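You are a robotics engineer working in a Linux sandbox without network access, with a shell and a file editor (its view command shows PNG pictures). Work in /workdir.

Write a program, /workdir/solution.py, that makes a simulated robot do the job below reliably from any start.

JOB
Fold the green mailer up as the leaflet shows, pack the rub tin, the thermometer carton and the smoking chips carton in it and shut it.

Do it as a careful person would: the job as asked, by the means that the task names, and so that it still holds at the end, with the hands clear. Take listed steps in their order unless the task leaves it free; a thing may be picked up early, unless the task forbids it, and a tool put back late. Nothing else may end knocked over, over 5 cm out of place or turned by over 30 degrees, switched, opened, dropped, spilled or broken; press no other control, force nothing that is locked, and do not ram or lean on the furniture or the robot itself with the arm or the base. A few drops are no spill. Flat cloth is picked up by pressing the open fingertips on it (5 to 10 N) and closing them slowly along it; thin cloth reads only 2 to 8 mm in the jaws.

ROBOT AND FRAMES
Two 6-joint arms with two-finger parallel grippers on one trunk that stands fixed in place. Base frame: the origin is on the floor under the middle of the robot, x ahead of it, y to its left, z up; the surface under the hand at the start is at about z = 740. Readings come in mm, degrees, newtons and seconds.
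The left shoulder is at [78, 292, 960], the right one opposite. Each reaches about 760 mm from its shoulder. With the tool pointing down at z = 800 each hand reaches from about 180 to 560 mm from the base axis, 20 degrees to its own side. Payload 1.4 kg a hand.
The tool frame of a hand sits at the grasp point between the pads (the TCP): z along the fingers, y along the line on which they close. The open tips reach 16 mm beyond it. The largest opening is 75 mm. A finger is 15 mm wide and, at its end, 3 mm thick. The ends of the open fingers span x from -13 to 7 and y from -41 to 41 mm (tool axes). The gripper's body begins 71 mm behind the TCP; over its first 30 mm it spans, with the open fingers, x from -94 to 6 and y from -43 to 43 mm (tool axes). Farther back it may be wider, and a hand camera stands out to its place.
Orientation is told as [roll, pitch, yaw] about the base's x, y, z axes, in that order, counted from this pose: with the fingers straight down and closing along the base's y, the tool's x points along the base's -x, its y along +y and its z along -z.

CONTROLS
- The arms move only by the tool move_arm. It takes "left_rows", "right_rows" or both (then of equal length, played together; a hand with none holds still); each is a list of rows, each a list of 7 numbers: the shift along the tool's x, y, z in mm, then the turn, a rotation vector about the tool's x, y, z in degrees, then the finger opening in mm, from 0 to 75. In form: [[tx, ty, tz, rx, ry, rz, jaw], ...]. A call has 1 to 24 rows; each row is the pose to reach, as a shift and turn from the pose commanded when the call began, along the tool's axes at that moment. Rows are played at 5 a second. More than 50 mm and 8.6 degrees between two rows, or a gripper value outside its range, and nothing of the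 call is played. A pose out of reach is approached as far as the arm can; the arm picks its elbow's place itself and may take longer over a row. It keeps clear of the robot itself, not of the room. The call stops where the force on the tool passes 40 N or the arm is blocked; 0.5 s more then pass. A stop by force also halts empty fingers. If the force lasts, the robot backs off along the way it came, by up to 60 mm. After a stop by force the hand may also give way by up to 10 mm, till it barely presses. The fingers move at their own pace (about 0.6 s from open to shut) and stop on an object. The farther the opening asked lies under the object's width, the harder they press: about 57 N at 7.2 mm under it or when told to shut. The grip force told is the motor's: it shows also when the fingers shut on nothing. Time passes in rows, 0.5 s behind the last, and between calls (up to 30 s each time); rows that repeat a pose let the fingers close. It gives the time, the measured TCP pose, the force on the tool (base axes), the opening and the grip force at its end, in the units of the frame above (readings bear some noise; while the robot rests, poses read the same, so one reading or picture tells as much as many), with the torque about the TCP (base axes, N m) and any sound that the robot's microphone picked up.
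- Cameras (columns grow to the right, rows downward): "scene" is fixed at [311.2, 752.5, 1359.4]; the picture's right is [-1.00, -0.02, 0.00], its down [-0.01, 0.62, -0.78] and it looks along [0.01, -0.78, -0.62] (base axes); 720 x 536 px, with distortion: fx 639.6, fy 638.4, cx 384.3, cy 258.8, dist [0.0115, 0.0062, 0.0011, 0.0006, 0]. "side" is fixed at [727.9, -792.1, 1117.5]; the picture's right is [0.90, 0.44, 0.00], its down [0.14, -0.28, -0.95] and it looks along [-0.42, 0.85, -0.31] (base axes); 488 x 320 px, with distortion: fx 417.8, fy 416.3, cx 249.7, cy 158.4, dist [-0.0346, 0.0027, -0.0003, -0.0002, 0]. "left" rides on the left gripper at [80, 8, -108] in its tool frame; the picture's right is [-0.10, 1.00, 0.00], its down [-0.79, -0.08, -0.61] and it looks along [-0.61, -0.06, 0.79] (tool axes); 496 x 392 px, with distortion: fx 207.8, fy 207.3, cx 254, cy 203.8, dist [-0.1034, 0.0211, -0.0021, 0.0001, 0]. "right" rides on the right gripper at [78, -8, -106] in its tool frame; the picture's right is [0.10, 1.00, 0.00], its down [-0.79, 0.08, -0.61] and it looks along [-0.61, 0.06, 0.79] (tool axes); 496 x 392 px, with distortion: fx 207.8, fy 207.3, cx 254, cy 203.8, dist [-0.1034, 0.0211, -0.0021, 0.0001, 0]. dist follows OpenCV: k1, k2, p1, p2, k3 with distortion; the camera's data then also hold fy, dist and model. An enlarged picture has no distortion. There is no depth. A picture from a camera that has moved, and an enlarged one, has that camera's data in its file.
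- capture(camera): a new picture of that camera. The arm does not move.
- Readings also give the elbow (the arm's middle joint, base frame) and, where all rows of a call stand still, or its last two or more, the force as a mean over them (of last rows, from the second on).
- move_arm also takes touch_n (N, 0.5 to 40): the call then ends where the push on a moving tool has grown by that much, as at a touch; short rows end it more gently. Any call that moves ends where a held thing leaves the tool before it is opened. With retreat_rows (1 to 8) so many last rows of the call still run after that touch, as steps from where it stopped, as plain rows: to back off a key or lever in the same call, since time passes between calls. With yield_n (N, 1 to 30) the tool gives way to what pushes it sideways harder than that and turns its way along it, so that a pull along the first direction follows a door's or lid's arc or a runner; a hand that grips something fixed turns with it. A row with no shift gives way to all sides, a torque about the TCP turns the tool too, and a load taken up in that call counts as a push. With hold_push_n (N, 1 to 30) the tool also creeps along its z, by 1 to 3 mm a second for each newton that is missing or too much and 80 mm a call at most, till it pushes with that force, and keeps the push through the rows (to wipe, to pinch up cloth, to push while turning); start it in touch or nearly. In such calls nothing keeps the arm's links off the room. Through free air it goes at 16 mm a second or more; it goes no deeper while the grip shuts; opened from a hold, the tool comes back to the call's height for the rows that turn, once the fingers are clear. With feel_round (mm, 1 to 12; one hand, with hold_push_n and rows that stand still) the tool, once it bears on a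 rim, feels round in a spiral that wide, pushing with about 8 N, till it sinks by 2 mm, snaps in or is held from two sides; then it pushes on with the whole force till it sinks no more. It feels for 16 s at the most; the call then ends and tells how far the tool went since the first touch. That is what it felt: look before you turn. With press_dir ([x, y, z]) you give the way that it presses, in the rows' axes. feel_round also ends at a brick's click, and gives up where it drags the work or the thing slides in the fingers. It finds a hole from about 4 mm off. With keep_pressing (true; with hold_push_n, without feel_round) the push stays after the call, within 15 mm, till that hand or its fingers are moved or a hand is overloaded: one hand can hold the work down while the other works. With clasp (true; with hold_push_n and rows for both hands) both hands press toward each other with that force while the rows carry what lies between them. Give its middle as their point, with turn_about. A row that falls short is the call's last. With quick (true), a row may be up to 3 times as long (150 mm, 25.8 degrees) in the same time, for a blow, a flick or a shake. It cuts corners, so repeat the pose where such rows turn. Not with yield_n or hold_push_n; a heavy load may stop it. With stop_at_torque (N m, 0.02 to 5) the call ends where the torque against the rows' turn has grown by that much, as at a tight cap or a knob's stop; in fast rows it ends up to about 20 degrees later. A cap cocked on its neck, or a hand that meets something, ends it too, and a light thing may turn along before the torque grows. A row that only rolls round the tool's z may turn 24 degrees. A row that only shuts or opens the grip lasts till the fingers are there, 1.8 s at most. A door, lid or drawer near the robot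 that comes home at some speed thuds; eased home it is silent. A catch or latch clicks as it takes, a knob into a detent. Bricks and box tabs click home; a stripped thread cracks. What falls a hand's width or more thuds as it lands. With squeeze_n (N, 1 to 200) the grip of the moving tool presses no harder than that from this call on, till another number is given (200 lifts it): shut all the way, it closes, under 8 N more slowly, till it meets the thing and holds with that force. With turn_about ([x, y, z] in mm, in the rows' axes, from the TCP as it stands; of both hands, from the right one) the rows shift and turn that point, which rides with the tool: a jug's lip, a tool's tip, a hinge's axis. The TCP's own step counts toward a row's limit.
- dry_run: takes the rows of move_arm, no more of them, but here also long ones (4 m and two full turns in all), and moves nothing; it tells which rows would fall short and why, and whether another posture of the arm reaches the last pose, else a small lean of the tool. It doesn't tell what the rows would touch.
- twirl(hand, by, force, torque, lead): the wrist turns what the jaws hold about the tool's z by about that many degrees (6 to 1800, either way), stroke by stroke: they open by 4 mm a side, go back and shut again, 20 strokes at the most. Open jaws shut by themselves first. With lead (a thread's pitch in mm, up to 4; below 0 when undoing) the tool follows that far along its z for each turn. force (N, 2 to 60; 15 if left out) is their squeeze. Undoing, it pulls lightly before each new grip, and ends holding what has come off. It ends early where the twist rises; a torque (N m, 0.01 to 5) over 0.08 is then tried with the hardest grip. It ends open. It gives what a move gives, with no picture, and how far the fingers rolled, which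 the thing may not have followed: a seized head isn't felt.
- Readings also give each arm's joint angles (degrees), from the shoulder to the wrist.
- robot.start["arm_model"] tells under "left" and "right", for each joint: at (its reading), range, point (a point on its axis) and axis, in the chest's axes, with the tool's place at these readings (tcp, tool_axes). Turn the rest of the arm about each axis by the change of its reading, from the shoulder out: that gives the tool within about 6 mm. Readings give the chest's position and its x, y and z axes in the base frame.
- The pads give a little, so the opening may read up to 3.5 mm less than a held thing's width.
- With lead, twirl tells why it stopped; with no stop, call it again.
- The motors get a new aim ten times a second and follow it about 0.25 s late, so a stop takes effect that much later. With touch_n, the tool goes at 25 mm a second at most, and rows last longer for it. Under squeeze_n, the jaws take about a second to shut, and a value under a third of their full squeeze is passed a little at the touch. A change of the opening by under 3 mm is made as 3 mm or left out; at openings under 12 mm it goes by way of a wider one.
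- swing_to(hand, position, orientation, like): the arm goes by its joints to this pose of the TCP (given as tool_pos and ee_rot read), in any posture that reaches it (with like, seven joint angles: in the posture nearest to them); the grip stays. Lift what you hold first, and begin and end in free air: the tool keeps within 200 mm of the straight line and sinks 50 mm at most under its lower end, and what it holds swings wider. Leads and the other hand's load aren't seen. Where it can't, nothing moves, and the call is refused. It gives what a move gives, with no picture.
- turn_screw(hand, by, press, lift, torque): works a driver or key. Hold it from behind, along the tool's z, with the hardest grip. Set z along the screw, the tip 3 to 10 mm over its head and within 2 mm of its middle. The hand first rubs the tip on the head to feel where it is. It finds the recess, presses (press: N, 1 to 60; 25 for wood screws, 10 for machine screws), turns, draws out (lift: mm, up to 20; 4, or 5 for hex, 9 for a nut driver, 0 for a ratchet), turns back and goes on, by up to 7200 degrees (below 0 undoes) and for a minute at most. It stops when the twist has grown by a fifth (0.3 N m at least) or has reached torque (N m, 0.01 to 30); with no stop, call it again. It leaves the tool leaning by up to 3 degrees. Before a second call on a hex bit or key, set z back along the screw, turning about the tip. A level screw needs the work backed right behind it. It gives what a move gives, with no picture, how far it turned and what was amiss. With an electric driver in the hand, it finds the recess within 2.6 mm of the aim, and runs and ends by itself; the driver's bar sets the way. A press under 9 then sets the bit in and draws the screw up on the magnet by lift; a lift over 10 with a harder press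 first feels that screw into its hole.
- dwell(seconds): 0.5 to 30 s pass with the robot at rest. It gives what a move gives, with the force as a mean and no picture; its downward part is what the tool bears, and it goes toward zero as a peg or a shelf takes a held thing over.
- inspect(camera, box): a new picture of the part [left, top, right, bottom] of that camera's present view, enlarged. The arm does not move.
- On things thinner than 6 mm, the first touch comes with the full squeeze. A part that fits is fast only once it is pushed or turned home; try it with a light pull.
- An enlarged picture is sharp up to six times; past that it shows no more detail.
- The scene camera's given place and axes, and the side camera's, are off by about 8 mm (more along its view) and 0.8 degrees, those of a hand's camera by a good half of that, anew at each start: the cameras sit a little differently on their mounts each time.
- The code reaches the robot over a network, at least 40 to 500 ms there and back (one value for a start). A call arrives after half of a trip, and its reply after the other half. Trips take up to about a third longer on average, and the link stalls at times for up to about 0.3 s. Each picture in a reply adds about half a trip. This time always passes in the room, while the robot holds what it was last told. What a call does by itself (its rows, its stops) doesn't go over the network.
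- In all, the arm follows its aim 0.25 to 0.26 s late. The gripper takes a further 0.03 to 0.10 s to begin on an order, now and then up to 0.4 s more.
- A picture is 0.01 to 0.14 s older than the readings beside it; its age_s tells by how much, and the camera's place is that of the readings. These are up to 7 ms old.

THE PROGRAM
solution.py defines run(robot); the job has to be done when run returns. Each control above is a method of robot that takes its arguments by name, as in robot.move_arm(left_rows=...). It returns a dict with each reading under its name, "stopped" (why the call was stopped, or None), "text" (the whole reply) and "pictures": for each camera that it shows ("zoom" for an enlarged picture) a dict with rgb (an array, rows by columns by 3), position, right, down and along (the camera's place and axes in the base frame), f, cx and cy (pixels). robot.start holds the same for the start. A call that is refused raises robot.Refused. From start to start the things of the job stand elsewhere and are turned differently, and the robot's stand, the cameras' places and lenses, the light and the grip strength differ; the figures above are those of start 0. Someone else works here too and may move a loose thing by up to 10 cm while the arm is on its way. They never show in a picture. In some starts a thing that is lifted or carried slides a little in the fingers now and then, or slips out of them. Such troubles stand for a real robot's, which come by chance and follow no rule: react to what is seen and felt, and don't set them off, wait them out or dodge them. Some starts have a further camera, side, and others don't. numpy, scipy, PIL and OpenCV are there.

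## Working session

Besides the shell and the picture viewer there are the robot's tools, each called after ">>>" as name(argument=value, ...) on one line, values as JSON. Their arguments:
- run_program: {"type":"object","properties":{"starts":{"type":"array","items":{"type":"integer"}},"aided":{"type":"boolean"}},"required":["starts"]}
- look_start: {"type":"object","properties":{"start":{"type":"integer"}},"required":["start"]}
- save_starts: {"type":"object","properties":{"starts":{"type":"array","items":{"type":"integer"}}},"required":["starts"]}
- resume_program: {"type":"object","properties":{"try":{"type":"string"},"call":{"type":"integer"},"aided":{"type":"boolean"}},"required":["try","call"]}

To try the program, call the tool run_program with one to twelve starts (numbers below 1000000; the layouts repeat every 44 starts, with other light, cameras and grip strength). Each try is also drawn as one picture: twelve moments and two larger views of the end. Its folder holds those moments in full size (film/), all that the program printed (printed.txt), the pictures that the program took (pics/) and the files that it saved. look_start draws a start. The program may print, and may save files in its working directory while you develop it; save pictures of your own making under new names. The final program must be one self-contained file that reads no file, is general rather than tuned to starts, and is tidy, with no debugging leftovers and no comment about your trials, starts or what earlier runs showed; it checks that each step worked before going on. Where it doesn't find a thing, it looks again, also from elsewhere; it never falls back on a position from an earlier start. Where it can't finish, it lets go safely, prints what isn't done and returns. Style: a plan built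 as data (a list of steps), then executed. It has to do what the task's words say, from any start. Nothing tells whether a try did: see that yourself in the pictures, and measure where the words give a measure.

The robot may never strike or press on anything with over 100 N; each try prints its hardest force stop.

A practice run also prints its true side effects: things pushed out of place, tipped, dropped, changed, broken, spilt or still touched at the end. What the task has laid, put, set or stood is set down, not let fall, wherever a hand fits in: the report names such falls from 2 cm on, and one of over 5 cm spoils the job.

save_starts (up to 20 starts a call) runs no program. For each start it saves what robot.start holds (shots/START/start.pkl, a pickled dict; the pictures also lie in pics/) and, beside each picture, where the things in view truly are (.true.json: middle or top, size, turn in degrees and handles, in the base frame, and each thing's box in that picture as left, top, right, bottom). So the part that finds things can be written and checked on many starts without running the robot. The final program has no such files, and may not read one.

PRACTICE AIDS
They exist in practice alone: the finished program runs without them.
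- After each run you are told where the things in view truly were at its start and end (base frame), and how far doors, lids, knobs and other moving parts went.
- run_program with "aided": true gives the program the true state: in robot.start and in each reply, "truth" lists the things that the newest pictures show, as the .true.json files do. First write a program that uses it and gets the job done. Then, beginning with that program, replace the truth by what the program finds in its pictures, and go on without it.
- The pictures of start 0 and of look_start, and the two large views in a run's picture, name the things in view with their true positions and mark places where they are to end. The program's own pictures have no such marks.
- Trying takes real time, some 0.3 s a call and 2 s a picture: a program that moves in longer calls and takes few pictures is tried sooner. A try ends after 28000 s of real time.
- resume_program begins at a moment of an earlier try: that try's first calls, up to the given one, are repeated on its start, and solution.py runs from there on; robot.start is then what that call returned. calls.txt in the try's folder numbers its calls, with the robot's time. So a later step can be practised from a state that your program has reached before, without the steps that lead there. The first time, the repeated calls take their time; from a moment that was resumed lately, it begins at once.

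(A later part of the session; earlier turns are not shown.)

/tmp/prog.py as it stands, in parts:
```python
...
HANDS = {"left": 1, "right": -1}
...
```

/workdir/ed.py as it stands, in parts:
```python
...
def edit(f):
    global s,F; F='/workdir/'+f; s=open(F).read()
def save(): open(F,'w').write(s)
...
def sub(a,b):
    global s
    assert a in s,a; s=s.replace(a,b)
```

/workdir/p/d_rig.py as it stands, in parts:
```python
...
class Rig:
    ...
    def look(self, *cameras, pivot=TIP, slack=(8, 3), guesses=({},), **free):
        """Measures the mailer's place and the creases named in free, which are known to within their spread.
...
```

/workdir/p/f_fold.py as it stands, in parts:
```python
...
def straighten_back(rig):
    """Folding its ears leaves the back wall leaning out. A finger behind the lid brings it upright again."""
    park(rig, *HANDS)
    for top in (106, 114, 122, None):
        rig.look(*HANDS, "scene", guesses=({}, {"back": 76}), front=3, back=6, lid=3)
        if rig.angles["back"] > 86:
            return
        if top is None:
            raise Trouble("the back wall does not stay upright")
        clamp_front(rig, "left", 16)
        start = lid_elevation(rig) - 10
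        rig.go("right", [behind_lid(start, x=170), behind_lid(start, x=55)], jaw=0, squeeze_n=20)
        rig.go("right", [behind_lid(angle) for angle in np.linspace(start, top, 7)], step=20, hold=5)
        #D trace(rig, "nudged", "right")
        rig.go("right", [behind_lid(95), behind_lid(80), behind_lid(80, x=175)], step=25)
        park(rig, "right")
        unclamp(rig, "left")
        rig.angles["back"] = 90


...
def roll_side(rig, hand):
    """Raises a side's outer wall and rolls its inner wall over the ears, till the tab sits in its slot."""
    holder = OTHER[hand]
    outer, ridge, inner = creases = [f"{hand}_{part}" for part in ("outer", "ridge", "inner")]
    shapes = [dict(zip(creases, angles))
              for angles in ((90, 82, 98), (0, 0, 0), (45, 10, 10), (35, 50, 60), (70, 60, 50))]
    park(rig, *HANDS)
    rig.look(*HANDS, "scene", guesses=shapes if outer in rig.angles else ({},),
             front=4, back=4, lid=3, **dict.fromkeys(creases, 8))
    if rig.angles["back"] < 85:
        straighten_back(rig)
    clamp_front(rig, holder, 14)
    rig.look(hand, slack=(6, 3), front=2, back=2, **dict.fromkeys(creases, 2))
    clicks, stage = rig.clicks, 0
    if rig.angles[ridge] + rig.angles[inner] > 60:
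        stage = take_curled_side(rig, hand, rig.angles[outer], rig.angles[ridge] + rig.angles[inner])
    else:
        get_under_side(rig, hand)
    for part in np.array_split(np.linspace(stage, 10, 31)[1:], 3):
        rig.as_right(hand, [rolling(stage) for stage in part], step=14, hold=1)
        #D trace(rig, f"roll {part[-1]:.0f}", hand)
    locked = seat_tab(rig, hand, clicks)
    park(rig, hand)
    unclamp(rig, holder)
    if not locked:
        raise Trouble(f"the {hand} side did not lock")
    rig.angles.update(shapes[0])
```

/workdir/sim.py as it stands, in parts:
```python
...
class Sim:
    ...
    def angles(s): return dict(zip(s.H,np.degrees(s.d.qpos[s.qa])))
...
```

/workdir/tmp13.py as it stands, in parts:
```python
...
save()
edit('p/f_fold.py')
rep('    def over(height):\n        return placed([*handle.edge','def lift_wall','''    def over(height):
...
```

```bash
cd /workdir && cat p/d_rig.py p/e_setup.py p/z_dev.py
```

```text
# ---------------------------------------------------------------- moving and looking

TIP = np.array([0.5, 0, 16.0])  # middle of the shut fingers' end, in the tool's frame
HEEL = np.array([6.5, 0, 16.0])  # its corner on the camera's side
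UP = np.array([0, 0, 1.0])


@dataclass
class Way:
    """A pose of the tool in the box's frame, with the force that it is to give at its point `at`."""
    T: np.ndarray
    force: np.ndarray = field(default_factory=lambda: np.zeros(3))
    at: np.ndarray = field(default_factory=TIP.copy)
    jaw: Optional[float] = None

    def moved(self, *by):
        return replace(self, T=shifted(self.T, by))

    def pressing(self, newtons):
        return replace(self, force=-newtons * UP)

    def opened(self, jaw):
        return replace(self, jaw=jaw)


def placed(point, R, at=TIP):
    """The tool with these axes and its point `at` on the given point."""
    return Way(pose(np.asarray(point, float) - R @ at, R), at=at)


def aimed(heading, tilt, spin):
    """Tool axes: the fingers, spun about the vertical, tilt from straight down toward heading."""
    c, s = cs(heading)
    return rot((s, -c, 0), tilt) @ rot("z", spin) @ DOWN


def leaning(to_x, to_y, spin):
    """Tool axes: the fingers, spun about the vertical, lean toward +X and then toward +Y."""
    return rot("x", to_y) @ rot("y", -to_x) @ rot("z", spin) @ DOWN


def for_hand(hand, ways):
    """Ways written for the right hand, as this hand takes them."""
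    if isinstance(ways, list):
        return [for_hand(hand, way) for way in ways]
    if hand == "right":
        return ways
    box, tool = np.diag([-1.0, 1, 1]), np.diag([1.0, -1, 1])
    return Way(pose(box @ ways.T[:3, 3], box @ ways.T[:3, :3] @ tool), box @ ways.force, tool @ ways.at, ways.jaw)


class Rig:
    """The robot, with what is known about its errors, the mailer and the things."""

    def __init__(self, robot):
        self.robot, self.reply = robot, robot.start
        pictures = robot.start["pictures"]
        self.sag = {hand: USUAL_SAG for hand in HANDS}
        self.mount = {hand: inv(read_pose(self.reply, hand)) @ told_pose(pictures[hand]) for hand in HANDS}
        self.drift = {hand: np.zeros(3) for hand in HANDS}
        self.fixed = {name: told_pose(p) for name, p in pictures.items() if name not in HANDS}
        self.fixed_slack = {name: (12, 1) for name in self.fixed}
        self.command = {hand: read_pose(self.reply, hand) for hand in HANDS}
        self.jaw = {hand: 75.0 for hand in HANDS}
        self.goal = {}
        self.box = on_table(400, 0, -90)
        self.angles = {}
        self.things = {}  # name: pose in the base frame
        self.packed, self.carried = [], None
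        self.free_from = None  # the x from which on the table bears a thing
        self.free_to = None  # the x up to which the table is clear of the leaflet
        self.clicks = 0

    def take(self, reply):
        self.reply = {**self.reply, **reply}
        self.clicks += "click" in reply["text"]

    def tool(self, hand):
        """The tool's true pose in the base frame, as well as it is known."""
        return shifted(forward(hand, read_joints(self.reply, hand) + self.sag[hand]), self.drift[hand])

    def now(self, hand):
        return Way(inv(self.box) @ self.tool(hand))

    def width(self, hand):
        return self.reply[hand + "_width"]

    def from_base(self, way):
        return replace(way, T=inv(self.box) @ way.T, force=way.force @ self.box[:3, :3])

    def joints_for(self, hand, way):
        """The joint command for a way. The joints are soft, so a force is asked for by overshooting."""
        T = shifted(self.box @ way.T, -self.drift[hand])
        q = inverse(hand, T)
        if q is None:
            return None
        point, force = apply(T, way.at), self.box[:3, :3] @ way.force
        torques = [np.cross(axis, point - origin) @ force / 1000 for origin, axis in chain(hand, q)[1]]
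        return q + np.degrees(torques / STIFFNESS) - self.sag[hand]

    def nearest_joints(self, hand, way):
        """The joint command for a way, with the tool tilted a little about its point where the arm needs that."""
        point = apply(way.T, way.at)
        for angle in range(0, 17, 2):
            tilts = [rot((*cs(heading), 0), angle) for heading in range(0, 360 if angle else 1, 45)]
            q = max((self.joints_for(hand, replace(way, T=turned(R, point) @ way.T)) for R in tilts), key=joint_room)
            if joint_room(q) >= 1:
                #D if angle: log("  tilted", hand, angle, ints(point))
                return q
        raise Trouble(f"the {hand} arm does not reach {np.round(apply(self.box, point))}")

    def rows_for(self, hand, ways, step, turn, jaw):
        start, opening, rows = self.command[hand], self.jaw[hand] if jaw is None else jaw, []
        for way in ways:
            q = self.nearest_joints(hand, way)
            end, last_opening = forward(hand, q), opening if way.jaw is None else way.jaw
            distance, angle = apart(start, end)
            change = q - inverse(hand, start)
            long_way = abs(change[5]) > 110  # then the shortest turn may lead through the wrist's stop
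            count = int(max(distance / step, (np.abs(change).sum() if long_way else angle) / turn,
                            np.abs(change).max() / 10)) + 1
            for t in np.linspace(0, 1, count + 1)[1:]:
                T = between(start, end, t)
                if long_way:
                    T = pose(T[:3, 3], forward(hand, q - (1 - t) * change)[:3, :3])
                rows.append((T, opening + (last_opening - opening) * t))
            start, opening = end, last_opening
        self.goal[hand] = ways[-1]
        return rows

    def move(self, left=None, right=None, step=35, turn=7.5, jaw=None, hold=0, carrying=False, **options):
        """Takes the hands through their ways, and holds the last one for some rows."""
        paths = {hand: self.rows_for(hand, ways if isinstance(ways, list) else [ways], step, turn, jaw)
                 for hand, ways in (("left", left), ("right", right)) if ways is not None}
        length = max(map(len, paths.values())) + hold
        paths = {hand: rows + rows[-1:] * (length - len(rows)) for hand, rows in paths.items()}
        while paths:
            paths = self.play(paths, carrying, options)

    def play(self, paths, carrying, options):
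        """Plays one call's worth of the paths and returns what is left of them."""
        rows = {}
        for hand, path in paths.items():
            steps = [(inv(self.command[hand]) @ T, jaw) for T, jaw in path[:24]]
            rows[hand + "_rows"] = [np.r_[T[:3, 3], rotvec(T[:3, :3]), np.clip(jaw, 0, 75)].tolist()
                                    for T, jaw in steps]
        self.take(self.robot.move_arm(**rows, **options))
        for hand, path in paths.items():
            self.command[hand], self.jaw[hand] = path[:24][-1]
        cut = self.reply["stopped"]
        short = [line for line in self.reply["text"].split("\n") if "out of reach" in line]
        #D if cut or short: log("  STOP", (cut or short[0])[:200])
        if not cut:
            if any(float(mm) > 8 for line in short for mm in re.findall(r"short by ([\d.]+) mm", line)):
                raise Trouble(short[0])
            return {hand: path[24:] for hand, path in paths.items() if path[24:]}
        wanted, self.command = self.command, {hand: read_pose(self.reply, hand) for hand in HANDS}
        if carrying or "left the tool" not in cut:
            raise Trouble(cut)
        # Card that slides off a finger ends the call, too: both hands take up their paths again.
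        length = len(next(iter(paths.values())))
        done = min(length - 1, int(cut.split("row ")[1].split()[0]))
        paths = {hand: paths.get(hand, [(wanted[hand], self.jaw[hand])] * length)[done:] for hand in HANDS}
        count = int(max(np.max(np.divide(apart(self.command[hand], path[0][0]), (15, 7)))
                        for hand, path in paths.items())) + 1
        return {hand: [(between(self.command[hand], path[0][0], i / count), path[0][1])
                       for i in range(1, count)] + path for hand, path in paths.items()}

    def go(self, hand, ways, **options):
        self.move(**{hand: ways}, **options)

    def as_right(self, hand, ways, **options):
        self.go(hand, for_hand(hand, ways), **options)

    def both(self, ways, **options):
        self.move(left=for_hand("left", ways), right=ways, **options)

    def exactly(self, hand, way, axes=(1, 1, 1)):
        """Goes to a way in free air, and takes out what the joints' friction leaves of it."""
        extra = np.zeros(3)
        for gain in (1, 0.7, 0.7, 0):
            self.go(hand, way.moved(*extra), hold=2)
            error = (apply(self.now(hand).T, way.at) - apply(way.T, way.at)) * axes
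            if np.linalg.norm(error) < 1:
                break
            extra = np.clip(extra - gain * error, [-12, -12, -5], 12)

    def settle(self, hand):
        """In free air the tool rests where it is told to; if it doesn't, the count of its command is off."""
        measured = read_pose(self.reply, hand)
        distance, angle = apart(self.command[hand], measured)
        if distance > 9 or angle > 2.5:
            #D log("  settle", hand, round(distance, 1), round(angle, 1))
            self.command[hand] = measured

    def wait(self, seconds):
        self.take(self.robot.dwell(seconds=seconds))

    def view(self, camera, pivot=TIP):
        reply = self.robot.capture(camera=camera)
        picture = reply["pictures"][camera]
        if camera not in HANDS:
            return View(picture, self.fixed[camera], self.fixed_slack[camera], self.box[:3, 3], False)
        self.take(reply)
        T = self.tool(camera)
        return View(picture, T @ self.mount[camera], (2.5, 0.8), apply(T, pivot), True)

    def look(self, *cameras, pivot=TIP, slack=(8, 3), guesses=({},), **free):
        """Measures the mailer's place and the creases named in free, which are known to within their spread.

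        The fit starts from each of the guesses (angles that differ from the expected) and keeps the best.
        """
        self.drift.update({camera: np.zeros(3) for camera in cameras if camera in HANDS})
        views = [self.view(camera, pivot) for camera in cameras]

        def best_fit(views, box, slack):
            fits = [fit_mailer(views, box, {**self.angles, **guess}, free, slack) for guess in guesses]
            return max(fits, key=lambda fit: fit.score)

        fit = best_fit(views, self.box, slack)
        #D seen(self, cameras, views, fit, free)
        if not fit.sound:
            more = [camera for camera in (*self.fixed, *HANDS) if camera not in cameras]
            cameras, views = [*cameras, *more], views + [self.view(camera) for camera in more]
            fit = best_fit(views, self.box, slack)
            for reach, turn in ((140, 30), (280, 180)):
                found = best_fit(views, search_mailer(views, self.box, self.angles, reach, turn), (20, 6))
                fit = max(fit, found, key=lambda f: f.score)
                #D seen(self, cameras, views, fit, free)
                if fit.sound:
                    break
            else:
                raise Trouble("the mailer does not look as expected")
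        self.box, self.angles = fit.box, fit.angles
        for camera, view, move in zip(cameras, views, fit.camera_moves):
            if camera in HANDS:
                self.drift[camera] = self.drift[camera] + apply(move, view.pivot) - view.pivot
        return fit


def from_shoulder(hand, point):
    """Distance and heading from the arm's first joint to a point of the base frame."""
    x, y = point[0] - 60, point[1] - 300 * HANDS[hand]
    return np.hypot(x, y), np.degrees(np.arctan2(y, x))


def reaching(rig, hand, point, tilt=0.0, turn=0.0, spin=0.0):
    """A way to a point of the base frame, tilted away from the shoulder as far as the reach needs."""
    heading = from_shoulder(hand, point)[1]
    for more in range(0, 45, 3):
        way = rig.from_base(placed(point, aimed(heading + turn * (1 - more / 60), tilt + more, heading + spin)))
        if joint_room(rig.joints_for(hand, way)) > 6:
            break
    return way


def park(rig, *hands):
    """Beside the box, where the hands are out of each other's way and their cameras see it."""
    way = placed([185, -40, 150], leaning(-15, 0, 160), HEEL)
    rig.move(**{hand: for_hand(hand, way) for hand in hands}, hold=4)
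    for hand in hands:
        rig.settle(hand)


def raise_hands(rig, *hands, tilt=0):
    """High over the table's sides, from where the cameras overlook it."""
    rig.move(**{hand: rig.from_base(placed([320 + 2 * tilt, 230 * HANDS[hand], TABLE + 250], aimed(0, tilt, 0)))
                for hand in hands}, hold=4, step=45)
    for hand in hands:
        rig.settle(hand)


def lift(rig, *hands, up=70):
    """Takes the force off and rises."""
    ways = {hand: rig.goal[hand].pressing(0).opened(None) for hand in hands}
    rig.move(**{hand: way.moved(0, 0, 8) for hand, way in ways.items()}, step=12)
    rig.move(**{hand: way.moved(0, 0, up) for hand, way in ways.items()})


def press(rig, newtons, **ways):
    """Comes down on the ways from above, and presses on them."""
    rig.move(**{hand: [way.moved(0, 0, 55), way.moved(0, 0, 4)] for hand, way in ways.items()}, hold=1)
    rig.move(**{hand: way.pressing(4) for hand, way in ways.items()}, step=4)
    rig.move(**{hand: way.pressing(newtons) for hand, way in ways.items()}, step=10, hold=1)


def drag(rig, newtons, **ways):
    """Presses the fingertips on their first ways and pulls them through the others; tells where they got to.

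    A fingertip that is held back digs in, so the pull is raised until it keeps up.
    """
    tips = {hand: np.array([apply(way.T, TIP) for way in path]) for hand, path in ways.items()}
    pull, last = dict.fromkeys(ways, 0.65 * newtons), len(next(iter(ways.values()))) - 1
    press(rig, newtons, **{hand: path[0] for hand, path in ways.items()})
    index, stuck = 1, 0
    while index <= last and stuck < 6:
        steps = {hand: tips[hand][index] - tips[hand][index - 1] for hand in ways}
        heading = {hand: step / max(5, np.linalg.norm(step)) for hand, step in steps.items()}
        rig.move(**{hand: replace(path[index], force=pull[hand] * heading[hand] - newtons * UP)
                    for hand, path in ways.items()}, step=20, hold=1)
        lag = {hand: (tips[hand][index] - apply(rig.now(hand).T, TIP)) @ heading[hand] for hand in ways}
        for hand in ways:
            pull[hand] = np.clip(pull[hand] + np.clip(0.1 * lag[hand], -1.5, 1.3), 1, 2 * newtons)
        index, stuck = (index + 1, 0) if max(lag.values()) < (11 if index < last else 4) else (index, stuck + 1)
        #D if stuck > 2 or index > last: trace(rig, f"drag {index}/{last} {stuck} {ints(pull.values())}", *ways)
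    ends = {hand: rig.now(hand) for hand in ways}
    rig.move(**{hand: way.pressing(3) for hand, way in ends.items()}, step=10)
    return {hand: apply(rig.box @ way.T, TIP) for hand, way in ends.items()}


def let_go(rig):
    """Takes the hands off whatever they touch, along the fingers and upward."""
    for hand in HANDS:
        here = rig.now(hand)
        back = here.moved(*(-50 * here.T[:3, 2]))
        for ways in ([here.opened(min(75, rig.width(hand) + 14))] * 3, [back], [back.moved(0, 0, 70)]):
            try:
                if here.T[2, 3] < 230:
                    rig.go(hand, ways, step=15)
            except (Trouble, rig.robot.Refused):
                continue


# ---------------------------------------------------------------- finding and calibrating

def find_blank(rig):
    """Finds the flat blank anywhere on the table."""
    for tilt in (0, 25):
        raise_hands(rig, *HANDS, tilt=tilt)
        views = [rig.view(camera) for camera in (*HANDS, "scene")]
        for view in views[:2]:
            view.slack, view.pivot = (8, 2.5), view.T[:3, 3]
        fit = fit_mailer(views, search_mailer(views, on_table(380, 0, 0), {}, 280, 180), {}, {}, (20, 6))
        #D seen(rig, "all", views, fit, {})
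        if fit.sound and fit.matched > 500:
            rig.box = fit.box
            return
    raise Trouble("the flat mailer is not in view")


def calibrate(rig):
    """Learns the arms' and the cameras' errors from pictures of the flat blank and of the fingertips."""
    middle = np.clip(apply(rig.box, BLANK_MIDDLE)[:2], [345, -90], [450, 90])
    sightings, views = [], {hand: [] for hand in HANDS}
    for ahead, aside, height, tilt, turn, spin in ((20, 130, 170, 15, 0, 0), (0, 100, 110, 30, -45, -30),
                                                   (10, 90, 100, 25, 45, 40), (-10, 120, 70, 10, 0, 0)):
        rig.move(**{hand: reaching(rig, hand, np.r_[middle + [ahead, s * aside], TABLE + height],
                                   tilt, s * turn, s * spin) for hand, s in HANDS.items()},
                 hold=3, step=45, jaw=75)
        for hand in HANDS:
            view = rig.view(hand)
            views[hand].append(view)
            camera = locate_camera(view, inv(rig.box) @ view.T)
            if camera is not None:
                sightings.append((hand, read_joints(rig.reply, hand), camera))
    if min(sum(s[0] == hand for s in sightings) for hand in HANDS) < 2:
        raise Trouble("the hand cameras see too little of the blank")
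    tips = np.array([[6.3, -39.1, 16], [6.3, 39.1, 16]])
    tip_pixels = {hand: fingertip_pixels(views[hand][0].project(tips, rig.mount[hand]),
                                         np.max([view.rgb.max(2) for view in views[hand]], 0).astype(np.float32))
                  for hand in HANDS}

    def unpack(x):
        arms = dict(zip(HANDS, x[3:].reshape(2, 12)))
        return (rig.box @ twist([x[0], x[1], 0, 0, 0, x[2]]), {h: USUAL_SAG + arms[h][:6] for h in HANDS},
                {h: rig.mount[h] @ twist(arms[h][6:]) for h in HANDS})

    def errors(x):
        box, sag, mount = unpack(x)
        out = [x[:3] / [6, 6, 0.8], x[3:] / np.tile([0.7, 1, 1.5, 2, 1.5, 2, 4, 4, 8, 0.45, 0.45, 0.45], 2)]
        out += [(views[h][0].project(tips, mount[h]) - tip_pixels[h]).ravel() / 0.4 for h in HANDS]
        for hand, q, camera in sightings:
            E = inv(forward(hand, q + sag[hand]) @ mount[hand]) @ box @ camera
            E = mount[hand] @ E @ inv(mount[hand])
            out += [E[:3, 3] / 0.9, rotvec(E[:3, :3]) / 0.3]
        return np.concatenate(out)

    fit = least_squares(errors, np.zeros(27), loss="soft_l1")
    #D log("  cal", len(sightings), fit.x, "rms", round(np.std(fit.fun), 2), round(np.abs(fit.fun).max(), 1))
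    if np.median(np.abs(fit.fun)) > 1.5:
        raise Trouble("the pictures of the blank do not agree")
    rig.box, rig.sag, rig.mount = unpack(fit.x)
    raise_hands(rig, *HANDS)
    for camera in rig.fixed:
        view = rig.view(camera)
        fit = fit_mailer([view], rig.box, {}, {}, (0.3, 0.1))
        #D seen(rig, camera, [view], fit, {})
        if fit.matched > 300:
            rig.fixed[camera], rig.fixed_slack[camera] = fit.camera_moves[0] @ view.T, (4, 0.7)


def overlook(rig, names):
    """Finds these things on the table, and returns the views taken for it."""
    views, best = [], {}
    for tilt in (0, 28, -12):
        raise_hands(rig, *HANDS, tilt=tilt)
        for view in [rig.view(camera) for camera in (*HANDS, *(rig.fixed if tilt <= 0 else ()))]:
            views.append(view)
            for name in names:
                found = find_thing(view, THINGS[name])
                if found and (name not in best or found[0] < best[name][0]):
                    best[name] = found
        if len(best) == len(names) and (tilt or rig.free_to):
            rig.things.update({name: found[1] for name, found in best.items()})
            #D seen_things(rig, names)
            return views
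    raise Trouble("not found: " + ", ".join(name for name in names if name not in best))


def survey(rig):
    """Finds the things, and the part of the table that is clear of the leaflet's stand."""
    distances = [leaflet_distance(view, rig.box) for view in overlook(rig, list(THINGS))]
    distances = [distance - 35 for distance in distances if distance is not None]
    rig.free_to = max(np.median(distances) if len(distances) > 2 else 0, apply(rig.box, BLANK_RIM)[:, 0].max() + 10)
    rig.free_from = np.clip(apply(rig.box, BLANK_RIM)[:, 0].min() + 100, 270, 360)
    #D log("  leaflet", ints(distances), rig.free_to)




# ================= development only
import pickle, base64, re, time, traceback
np.set_printoptions(precision=1, suppress=True, linewidth=250)
LOG = open('log.txt', 'a'); TRUTH = {}; SHOWN = {}
def log(*a): print(re.sub(r'\[ +', '[', re.sub(r'(?<=\S)  +', ' ', ' '.join(map(str, a)))), file=LOG, flush=True)
SHORT = {'front': 'fw', 'back': 'bw', 'lid': 'l', 'tuck': 'tf'}
for _s in HANDS: SHORT.update({f'{_s}_{a}': _s[0] + b for a, b in dict(front_ear='fe', back_ear='be', wing='lw', outer='ow', ridge='wt', inner='iw').items()})
class Spy:
    def __init__(s, robot): s.r = robot; s.start = robot.start; s.Refused = robot.Refused; s.t = 0; s.note(robot.start)
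    def note(s, r):
        th = r.get('truth', []); th = th['things'] if isinstance(th, dict) else th; s.t = r.get('time', s.t)
        for t in th:
            if 'now' in t: TRUTH[''.join(w[0] for w in t['name'].split()[2:])] = t['now']
            else: TRUTH[t['name']] = t
        for l in r.get('text', '').split('\n'):
            if any(t in l for t in ('click', 'thud', 'sound', 'heard')): log('   >>', l[:100])
        return r
    def __getattr__(s, n): return lambda **k: s.note(getattr(s.r, n)(**k))
def tell(rig=None, every=False):
    A = {n: v for n, v in TRUTH.items() if not isinstance(v, dict)}; m = TRUTH.get('green mailer')
    if m: A = dict(x=m['centre'][0], y=m['centre'][1], yaw=m['yaw'], tilt=m['tilt'], **A)
    o = [n for n in A if abs(A[n] - (0 if every else SHOWN.get(n, 0))) > 1.5]; SHOWN.update({n: A[n] for n in o})
    for n in THINGS:
        t = TRUTH.get(n)
        if t:
            v = [*map(int, t['centre']), int(t['yaw']), int(t['tilt'])]
            if np.abs(np.subtract(v, SHOWN.get(n, 0))).max() > 2.5: SHOWN[n] = v; A[n[:3]] = v; o.append(n[:3])
    return '{' + ' '.join(f'{n}={A[n]:.0f}' if np.ndim(A[n]) == 0 else f'{n}={",".join(map(str, A[n]))}' for n in o) + '}'
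def ints(v): return ','.join(str(int(round(x))) for x in v)
def trace(rig, label, *hands):
    o = ''
    for h in hands:
        w = rig.goal[h]; p = apply(rig.now(h).T, w.at); F = np.array(rig.reply.get(h + '_mean force', rig.reply[h + '_wrist_force'])) @ rig.box[:3, :3]
        o += f" {h[0]} {ints(p)} e {ints(p - apply(w.T, w.at))} F {ints(F)} w{rig.width(h):.0f}"
    log('  ' + label + o, tell())
def seen(rig, cameras, views, fit, free):
    m = TRUTH.get('green mailer'); e = ''
    if m: e = ints([*(fit.box[:2, 3] - m['centre'][:2]), wrapped(yaw_of(fit.box) - m['yaw'])])
    A = ' '.join(f"{SHORT[n]}={fit.angles[n]:.0f}" + (f"!{TRUTH[SHORT[n]]:.0f}" if abs(TRUTH.get(SHORT[n], fit.angles[n]) - fit.angles[n]) > 3.5 else '') for n in free)
    D = ' '.join(ints(apply(D, v.pivot) - v.pivot) for D, v in zip(fit.camera_moves, views))
    log('  look', ''.join(c[0] for c in cameras) if not isinstance(cameras, str) else cameras, f"{fit.matched}/{fit.missed} e {e} d {D} {A}", tell())
def thing_error(n, P): return ints([*(P[:2, 3] - TRUTH[n]['centre'][:2]), wrapped(yaw_of(P) - TRUTH[n]['yaw'], 180)]) if n in TRUTH else ints(P[:2, 3])
def seen_things(rig, names): log('  things', *[f"{n[:3]} {thing_error(n, rig.things[n])}" for n in names], tell())
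def begin(rig, step):
    k = PLAN.index(step); st = {n: v for n, v in rig.__dict__.items() if n not in ('robot', 'reply', 'goal')}
    st['goal'] = {h: dict(w.__dict__) for h, w in rig.goal.items()}; st['step'] = k
    import os
    name = f'step{k}'
    while os.path.exists(name + '.pkl'): name += 'r'
    pickle.dump(st, open(name + '.pkl', 'wb')); log(f'## {name[4:]} {step.name} t={rig.robot.t}', tell())
STATE = None; UNTIL = 99
def run(robot):
    rig = Rig.__new__(Rig); spy = Spy(robot); first = 0
    if STATE:
        st = pickle.loads(base64.b64decode(STATE)); first = st.pop('step'); rig.__dict__.update(st); rig.goal = {h: Way(**w) for h, w in st['goal'].items()}; rig.robot = spy; rig.reply = robot.start
    else: rig.__init__(spy)
    try:
        for step in PLAN[first:UNTIL + 1]:
            if carry_out(rig, step) is not None: log('FAILED', step.name, tell(every=True)); return
        if UNTIL + 1 < len(PLAN): begin(rig, PLAN[UNTIL + 1])
        log('END', spy.t, tell(every=True))
    except Exception: log('CRASH', traceback.format_exc()[-900:])
```

```bash
cd /workdir && cat p/g_things.py p/b_model.py; cat build.py
```

```text
# ---------------------------------------------------------------- handling the things

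HAND_POINTS = np.array([[x, s * y, z] for s in (-1, 1) for x, y, z in (
    (-95, 60, -60), (-45, 60, -60), (7, 60, -60), (-95, 43, -100), (55, 15, -120), (100, 19, -108),
    (100, 19, -130), (0, 40, 16))])
TABLE_SIDE = 432.0  # things are set down no farther out than this


def patch(xs, ys):
    return np.array([(x, y, 0) for x in np.arange(xs[0], xs[1] + 1, 10.0) for y in np.arange(ys[0], ys[1] + 1, 10.0)])


BLANK_PATCH = np.array([p for p in patch((-240, 240), (-120, 290))
                        if cv2.pointPolygonTest(BLANK.astype(np.float32), p[:2], False) >= 0]
                       + [(x, y, 0) for x, y in BLANK_POINTS[::6]])


def footprint(name, count=7):
    length, width, _ = THINGS[name].size
    return np.array([(x * length / 2, y * width / 2, 0)
                     for x in np.linspace(-1, 1, count) for y in np.linspace(-1, 1, count // 2)])


def gap_to(room, name, places):
    """How far the thing, at each of these places, is from the room (a tree of points on the table)."""
    points = footprint(name)
    return room.query(np.array([apply(place, points) for place in places]), distance_upper_bound=60)[0].min(1)


def other_things(rig, name):
    return np.vstack([apply(rig.things[other], footprint(other, 21)) if other != name and other not in rig.packed
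                      else np.zeros((1, 3)) for other in THINGS])


def room_to_slide(rig):
    return np.vstack([apply(B, BLANK_PATCH) for B in sliding_path(rig, place_for(rig, FLAT_PLACE))])


def room_to_fold(rig):
    """What the blank and the low parts of the hands sweep over while the mailer is folded."""
    first, last = place_for(rig, WORK_PLACE if walls_begun(rig) else FLAT_PLACE), place_for(rig, WORK_PLACE)
    blank = BLANK_PATCH[BLANK_PATCH[:, 1] < 60] if walls_begun(rig) else BLANK_PATCH
    room = [apply(between(first, last, t), blank) for t in np.linspace(0, 1, 6)]
    room += [apply(last, patch((-355, 355), (-15, 105)))]
    return np.vstack(room if walls_begun(rig) else room + [apply(first, patch((50, 240), (0, 310)))])


def fits(rig, hand, way, margin=7):
    """Whether the arm reaches a way, with the hand clear of the robot's shelf and of the standing box."""
    points = apply(way.T, HAND_POINTS)
    ahead, _, height = apply(rig.box, points).T
    x, y, z = points.T
    at_shelf = (ahead < 175 + margin) & (height < TABLE + 138 + margin)
    at_walls = (np.abs(x) < 110 + margin) & (np.abs(y) < 65 + margin) & (z < 80)
    at_lid = (np.abs(x) < 150 + margin) & (np.abs(y - 60) < 25 + margin) & (z < 250)
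    if at_shelf.any() or walls_begun(rig) and (at_walls | at_lid).any():
        return False
    return joint_room(rig.joints_for(hand, way)) > margin


@dataclass
class Grasp:
    """The fingers across a thing's width, tilted along it so that the hand's body rises."""
    hand: str
    tilt: float
    turned_round: bool

    def at(self, rig, place, up=0.0):
        """The way for the thing to be at this place of the base frame, or that far above it."""
        P = place @ pose([0, 0, up], rot("z", 180 * self.turned_round))
        return rig.from_base(placed(apply(P, [-6, 0, 6.5]), P[:3, :3] @ leaning(self.tilt, 0, 0), HEEL))

    def fits(self, rig, place, heights=(0, 60)):
        return all(fits(rig, self.hand, self.at(rig, place, up)) for up in heights)


def hand_for(place):
    return "left" if place[1, 3] > 0 else "right"


def grasp_for(rig, name, place):
    """A way to grip the thing at this place, or None."""
    beside = apply(place, [[0, s * (THINGS[name].size[1] / 2 + 10), 0] for s in (-1, 1)])
    if cKDTree(other_things(rig, name)).query(beside)[0].min() < 12:
        return None
    grasps = (Grasp(hand_for(place), tilt, turned_round) for tilt in (10, 20, 30) for turned_round in (False, True))
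    return next((grasp for grasp in grasps if grasp.fits(rig, place, (0, 100))), None)


def come_over(rig, hand, ways, **options):
    """Goes to ways over the table, by a detour if the box or a joint's stop is in the straight way."""
    here, side = rig.now(hand).T, -HANDS[hand]
    axes = here[:3, :3], ways[0].T[:3, :3], leaning(0, 20, 90)
    for detour in [[], *([Way(pose([side * x, y, z], R))] for z in (max(here[2, 3], 110), 170)
                         for x in (265, 320, 220) for y in (-20, -80) for R in axes)]:
        if all(fits(rig, hand, way) for way in detour) and all(
                fits(rig, hand, rig.from_base(Way(T)), 2) for T, _ in rig.rows_for(hand, detour + ways[:1], 25, 10, 0)[1:]):
            rig.go(hand, detour + ways, **options)
            return
    rig.go(hand, ways, **options)


def look_at_thing(rig, hand, name, floor=TABLE):
    found = find_thing(rig.view(hand), THINGS[name], floor)
    #D log("  near", name[:3], found and round(found[0], 1), found and thing_error(name, found[1]), tell())
    return found and found[1]


def sight(rig, hand, name):
    """Measures a thing's place from close by, and tells whether it was where it was thought to be."""
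    before, place = rig.things[name], look_at_thing(rig, hand, name)
    if place is None:
        overlook(rig, [name])
        return False
    turn = wrapped(yaw_of(place) - yaw_of(before), 180)
    rig.things[name] = on_table(*place[:2, 3], yaw_of(before) + turn)
    return apart(before, place)[0] < 12 and abs(turn) < 8


def nudges(rig, name):
    """Pairs of ways that slide a thing under a fingertip to a place where it can be gripped."""
    start, hand = rig.things[name], hand_for(rig.things[name])
    blank = apply(rig.box, BLANK_PATCH[np.abs(BLANK_PATCH).max(1) < 110] if walls_begun(rig) else BLANK_PATCH)
    outward = from_shoulder(hand, start[:3, 3])[1]
    leans = [(outward, tilt, 0) for tilt in (0, 20, 38)] + [(180, tilt, 0) for tilt in (20, 30)]
    for room in (cKDTree(np.vstack([blank, other_things(rig, name)])), cKDTree(blank)):
        for distance, heading in product(range(55, 200, 30), range(0, 360, 20)):
            path = [shifted(start, np.r_[cs(heading), 0] * d) for d in np.linspace(0, distance, 9)]
            gaps, (x, y, _) = gap_to(room, name, path), path[-1][:3, 3]
            if (gaps.min() < min(gaps[0], 12) or x < rig.free_from or abs(y) > max(400, abs(start[1, 3]) - 20)
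                    or not all(grasp_for(rig, name, place) for place in path[-2:])):
                continue
            for lean in leans:
                ways = [rig.from_base(placed(apply(place, [0, 0, THINGS[name].size[2] + 1.5]), aimed(*lean)))
                        for place in (start, path[-1])]
                if all(fits(rig, hand, way.moved(0, 0, up)) for way in ways for up in (0, 110)):
                    yield ways, path[-1]


def nudge(rig, name):
    hand = hand_for(rig.things[name])
    ways, end = next(nudges(rig, name), (None, None))
    if ways is None:
        raise Trouble(f"no hand gets at the {name}")
    come_over(rig, hand, [ways[0].moved(0, 0, 110), ways[0].moved(0, 0, 60)], jaw=75, hold=3)
    before = rig.things[name]
    if not sight(rig, hand, name):
        return
    ways = [way.moved(*(rig.things[name][:3, 3] - before[:3, 3]) @ rig.box[:3, :3]) for way in ways]
    rig.go(hand, rig.goal[hand], jaw=0, squeeze_n=20)
    count = int(apart(ways[0].T, ways[1].T)[0] / 14) + 2
    drag(rig, 5, **{hand: [Way(between(ways[0].T, ways[1].T, t)) for t in np.linspace(0, 1, count)]})
    lift(rig, hand, up=60)
    rig.go(hand, rig.goal[hand], jaw=75, hold=3)
    rig.things[name] = end
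    sight(rig, hand, name)


def check_hold(rig, hand, name):
    if abs(rig.width(hand) + 1 - THINGS[name].size[1]) > 4.5:
        raise Trouble(f"the {name} is not in the fingers")


def take(rig, name):
    """Grips a thing where it lies and lifts it."""
    for _ in range(7):
        grasp = grasp_for(rig, name, rig.things[name])
        if grasp is None:
            nudge(rig, name)
            continue
        hand = grasp.hand
        come_over(rig, hand, [grasp.at(rig, rig.things[name], up) for up in (100, 50)], jaw=75, hold=3)
        if sight(rig, hand, name):
            break
    else:
        raise Trouble(f"the {name} does not keep its place")
    place, width = rig.things[name], THINGS[name].size[1]
    rig.go(hand, grasp.at(rig, place, 18), jaw=min(75, width + 20))
    rig.exactly(hand, grasp.at(rig, place, 1))
    rig.go(hand, rig.goal[hand], jaw=width - 10, squeeze_n=12, hold=6)
    #D trace(rig, "gripped", hand)
    check_hold(rig, hand, name)
    rig.go(hand, [grasp.at(rig, place, 10), grasp.at(rig, place, 40)], step=15, carrying=True)
    check_hold(rig, hand, name)
    return grasp


def set_down(rig, hand, name, way, up):
    """Lowers a held thing onto its place, lets it go and rises."""
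    rig.go(hand, way.moved(0, 0, 8), step=15, carrying=True)
    check_hold(rig, hand, name)
    rig.go(hand, way.pressing(2), step=4, hold=2, carrying=True)
    #D trace(rig, "down", hand)
    rig.go(hand, way.pressing(1), jaw=THINGS[name].size[1] + 7, hold=3)
    rig.go(hand, [way.moved(0, 0, 20), way.moved(0, 0, up)], step=20)


def place_aside(rig, name, grasp, rooms):
    """The best place on the table for a held thing: clear of the first room, and if it can be, of the others."""
    places = [on_table(x, HANDS[grasp.hand] * y, yaw) for x, y, yaw in product(
        np.arange(rig.free_from, rig.free_to - 60, 12), range(405, 120, -12), range(0, 180, 45))]
    places = [place for place in places if np.abs(apply(place, footprint(name))[:, 1]).max() <= TABLE_SIDE + 2]
    apart_from_things = gap_to(cKDTree(other_things(rig, name)), name, places)
    gaps = [gap_to(cKDTree(room), name, places) for room in rooms]
    off_best_reach = np.abs([from_shoulder(grasp.hand, place[:3, 3])[0] - 350 for place in places])
    merit = (100 * np.minimum(apart_from_things, 24) + 20 * np.minimum(gaps[0], 18) + 5 * np.minimum(np.min(gaps, 0), 18)
             + np.minimum(np.min(gaps, 0), 30) - off_best_reach / 20)
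    for index in np.argsort(-merit):
        for place in (places[index], places[index] @ pose([0, 0, 0], rot("z", 180))):
            if grasp.fits(rig, place, (0, 100)):
                return place
    return rig.things[name]


def clear_away(rig, *rooms):
    """Sets aside the things that lie in the first of these rooms, which the next steps need."""
    rooms = [room(rig) for room in rooms]
    needed = cKDTree(rooms[0])
    for _ in range(6):
        overlook(rig, list(THINGS))
        gaps = {name: gap_to(needed, name, [place])[0] for name, place in rig.things.items()}
        in_way = [name for name in THINGS if gaps[name] < 10]
        if not in_way:
            return
        name = min(in_way, key=lambda n: grasp_for(rig, n, rig.things[n]) is None)
        grasp = take(rig, name)
        place = place_aside(rig, name, grasp, rooms)
        come_over(rig, grasp.hand, [grasp.at(rig, place, 40)], step=25, turn=6, carrying=True)
        set_down(rig, grasp.hand, name, grasp.at(rig, place), 60)
        rig.things[name] = place
    if min(gaps.values()) < 5:
        raise Trouble("there is no room for the things beside the mailer")


def lies_in_box(rig, name, floor, first):
    """Looks into the box from above: whether the thing lies level in it at this height."""
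    above = placed([0, -20, 115], leaning(-5, 6, 180), HEEL)
    for hand in (first, OTHER[first]):
        rig.as_right(hand, [above, above.opened(75)], hold=3)
        place = look_at_thing(rig, hand, name, TABLE + floor)
        park(rig, hand)
        if place is not None and (np.abs(apply(inv(rig.box) @ place, footprint(name))[:, :2]) < [88, 52]).all():
            return True
    return False


def pack(rig, name):
    """Lays a thing in the box, on those that are there."""
    floor = 3 + sum(THINGS[below].size[2] for below in rig.packed)
    look_at_lid(rig)
    if rig.carried != name or not lies_in_box(rig, name, floor, "right"):
        centre_box(rig)
        if rig.carried == name:
            overlook(rig, [name])
            park(rig, *HANDS)
        rig.carried = name
        grasp = take(rig, name)
        hand, side = grasp.hand, -HANDS[grasp.hand]

        def over(x, y, z):
            R = rot("x", 3) @ rot("z", 180 * ((hand == "right") != grasp.turned_round))
            return grasp.at(rig, rig.box @ pose([side * x, y, z], R))

        rig.go(hand, grasp.at(rig, rig.things[name], 95), step=25, carrying=True)
        come_over(rig, hand, [over(170, -30, 95), over(130, -25, 95)], step=25, turn=6, hold=3, carrying=True)
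        check_hold(rig, hand, name)
        rig.look(*HANDS, slack=(10, 3), back=2, lid=3)
        rig.go(hand, over(0, -12, 92), step=25, carrying=True)
        rig.exactly(hand, over(0, 2, 80), axes=(1, 1, 0))
        correction = rig.goal[hand].T[:3, 3] - over(0, 2, 80).T[:3, 3]
        set_down(rig, hand, name, over(0, 2, floor).moved(*correction), 85 - floor)
        if not lies_in_box(rig, name, floor, hand):
            raise Trouble(f"the {name} does not lie in the box")
    rig.packed.append(name)


def stand_back(rig):
    raise_hands(rig, *HANDS)


# ---------------------------------------------------------------- the mailer and the things

def mirrored_outline(points):
    return [(-x, y) for x, y in points[::-1]]


def both_halves(points):
    return points + mirrored_outline(points)


@dataclass
class Panel:
    parent: Optional[str]
    hinge: tuple  # a point on the crease, in the flat blank
    outward: tuple  # the way from the crease into the panel
    outline: list


def make_panels():
    tuck = [(77.7, 222.2), (77.2, 268.4), (75.7, 276), (71.4, 282.7), (65, 287), (57.3, 288.6)]
    panels = {
        "bottom": Panel(None, (), (), both_halves([(93.2, -51.5), (93.2, 51.5)])),
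        "front": Panel("bottom", (0, -51.5), (0, -1), both_halves([(90, -123), (90, -51.5)])),
        "back": Panel("bottom", (0, 51.5), (0, 1), both_halves([(90, 51.5), (90, 122.5)])),
        "lid": Panel("back", (0, 122.5), (0, 1), both_halves([(82, 122.5), (82, 222.2)])),
        "tuck": Panel("lid", (0, 222.2), (0, 1), both_halves(tuck)),
    }
    ear = [(90, 55.1), (133.8, 55.1), (137.5, 59), (137.5, 105.5), (112.6, 119.6), (90, 121.3)]
    wing = [(82, 125.2), (96.7, 128.4), (110.4, 134.8), (127.8, 148.7), (144.2, 168.8),
            (144.2, 194.8), (82, 217.3)]
    for side, s in (("right", 1), ("left", -1)):
        for name, parent, outline in (
                ("front_ear", "front", [(x, -y) for x, y in ear[::-1]]),
                ("back_ear", "back", ear),
                ("wing", "lid", wing),
                ("outer", "bottom", [(93.2, -53), (164.3, -53), (164.3, 53), (93.2, 53)]),
                ("ridge", side + "_outer", [(164.3, -49.2), (171.2, -49), (171.2, 49), (164.3, 49.2)]),
                ("inner", side + "_ridge", [(171.2, -49), (240.5, -45.9), (240.5, 45.9), (171.2, 49)])):
            panels[f"{side}_{name}"] = Panel(parent, (s * outline[0][0], 0), (s, 0),
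                                             outline if s > 0 else mirrored_outline(outline))
    return panels


PANELS = make_panels()
BLANK = np.array(both_halves([
    (0.1, -112.6), (4, -113.4), (7.4, -115.6), (9.7, -119), (10.5, -123), (91, -123), (91, -121.3),
    (112.6, -119.6), (137.5, -105.5), (137.5, -59), (133.8, -55.1), (133.8, -53), (165.4, -53),
    (165.4, -49.2), (240.5, -45.9), (240.5, 45.9), (165.4, 49.2), (165.4, 53), (133.8, 53),
    (133.8, 55.1), (137.5, 59), (137.5, 105.5), (112.6, 119.6), (91, 121.3), (91, 123.7),
    (82.8, 123.7), (82.8, 125.4), (96.7, 128.4), (110.4, 134.8), (127.8, 148.7), (144.2, 168.8),
    (144.2, 194.8), (83, 217), (83, 223.7), (77.8, 223.7), (77.2, 268.4), (75.7, 276),
    (71.4, 282.7), (65, 287), (57.3, 288.6)]))
BLANK_RIM = np.c_[BLANK, np.zeros(len(BLANK))]
BLANK_MIDDLE = np.array([0, 48.0, 0])  # of the smallest circle round the blank


def frames(angles):
    """For each panel, the motion that takes it from the flat blank to its folded place."""
    out = {}
    for name, panel in PANELS.items():
        if panel.parent is None:
            out[name] = np.eye(4)
        else:
            fold = rot((panel.outward[1], -panel.outward[0], 0), angles.get(name, 0))
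            out[name] = out[panel.parent] @ turned(fold, np.r_[panel.hinge, 1.5])
    return out


def on_panel(angles, name, x, y, z=0.0):
    """Where a point of the flat blank is at these angles, and its panel's inward normal."""
    F = frames(angles)[name]
    return apply(F, [x, y, z]), F[:3, 2]


def along_outline(outline, step):
    """Evenly spread points of an outline, with their outward normals."""
    points, normals = [], []
    for a, b in zip(outline, np.roll(outline, -1, 0)):
        length = np.linalg.norm(b - a)
        count = max(1, round(length / step))
        points += [a + (b - a) * (i + 0.5) / count for i in range(count)]
        normals += [np.array([b[1] - a[1], a[0] - b[0]]) / length] * count
    return np.array(points), np.array(normals)


@dataclass
class Thing:
    size: tuple
    hue: float
    hue_spread: float

    def corners(self):
        """Of the thing in its own frame, which lies under its middle with x along it."""
        length, width, height = self.size
        return np.array([[x * length / 2, y * width / 2, z * height]
                         for z in (0, 1) for x, y in ((-1, -1), (1, -1), (1, 1), (-1, 1))])


# In the order of packing: the narrowest goes lowest, where the fingers have least room.
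THINGS = {
    "thermometer carton": Thing((125, 42, 16), hue=215, hue_spread=22),
    "smoking chips carton": Thing((105, 54, 16), hue=45, hue_spread=12),
    "rub tin": Thing((95, 56, 16), hue=2, hue_spread=13),
}


#!/usr/bin/env python3
# build.py final | dev [until=N] [from=RUNDIR:STEP] [extra.py]   (prints the call number to resume from)
import sys,re,glob,base64,py_compile
a=sys.argv[1:]; s=''.join(open(f).read() for f in sorted(glob.glob('/workdir/p/[a-h]_*.py')))
if a[0]=='final': s=re.sub(r'(?m)^ *#D.*\n','',s)
else:
    s=re.sub(r'(?m)^( *)#D ?',r'\1',s)+open('/workdir/p/z_dev.py').read()
    for x in a[1:]:
        if x.startswith('until='): s+=f'UNTIL={x[6:]}\n'
        elif x.startswith('from='):
            d,k=x[5:].split(':'); d=glob.glob(f'/workdir/runs/{d}')[0]; s+=f"STATE={base64.b64encode(open(f'{d}/step{k}.pkl','rb').read())!r}\n"
            t=float(re.search(rf'(?m)^## {k} .* t=([\d.]+)',open(d+'/log.txt').read())[1])
            print('resume',d.split('/')[-1],'call',[l.split()[0] for l in open(d+'/calls.txt') if len(l.split())>1 and re.match(r'[\d.]+$',l.split()[1]) and abs(float(l.split()[1])-t)<.051])
        else: s+=open(x).read()
open('/workdir/solution.py','w').write(s); py_compile.compile('/workdir/solution.py',doraise=True); print(len(s.split('\n')),'lines')
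```

```bash
cd /workdir && cat ed.py && python3 - <<'E'
exec(open('ed.py').read())
edit('p/f_fold.py')
sub('''    for top in (106, 114, 122, None):
        rig.look(*HANDS, "scene", guesses=({}, {"back": 76}), front=3, back=6, lid=3)
        if rig.angles["back"] > 86:
            return
''','''    for top in (106, 112, 118, None):
        rig.look(*HANDS, "scene", guesses=({}, {"back": 76}), front=3, back=6, lid=3)
        if rig.angles["back"] > (86 if top else 82):
            return
''')
sub('''    if rig.angles["back"] < 85:
        straighten_back(rig)''','''    if rig.angles["back"] < 82:
        straighten_back(rig)''')
save()
E
./build.py dev
```

```text
# exec(open('/workdir/ed.py').read()) ; edit(f); sub(a,b); rep(a,b,new); save()
def edit(f):
    global s,F; F='/workdir/'+f; s=open(F).read()
def save(): open(F,'w').write(s)
def rep(a,b,new):
    global s
    i=s.index(a); j=s.index(b,i) if b else len(s); s=s[:i]+new+s[j:]
def sub(a,b):
    global s
    assert a in s,a; s=s.replace(a,b)
2190 lines
```

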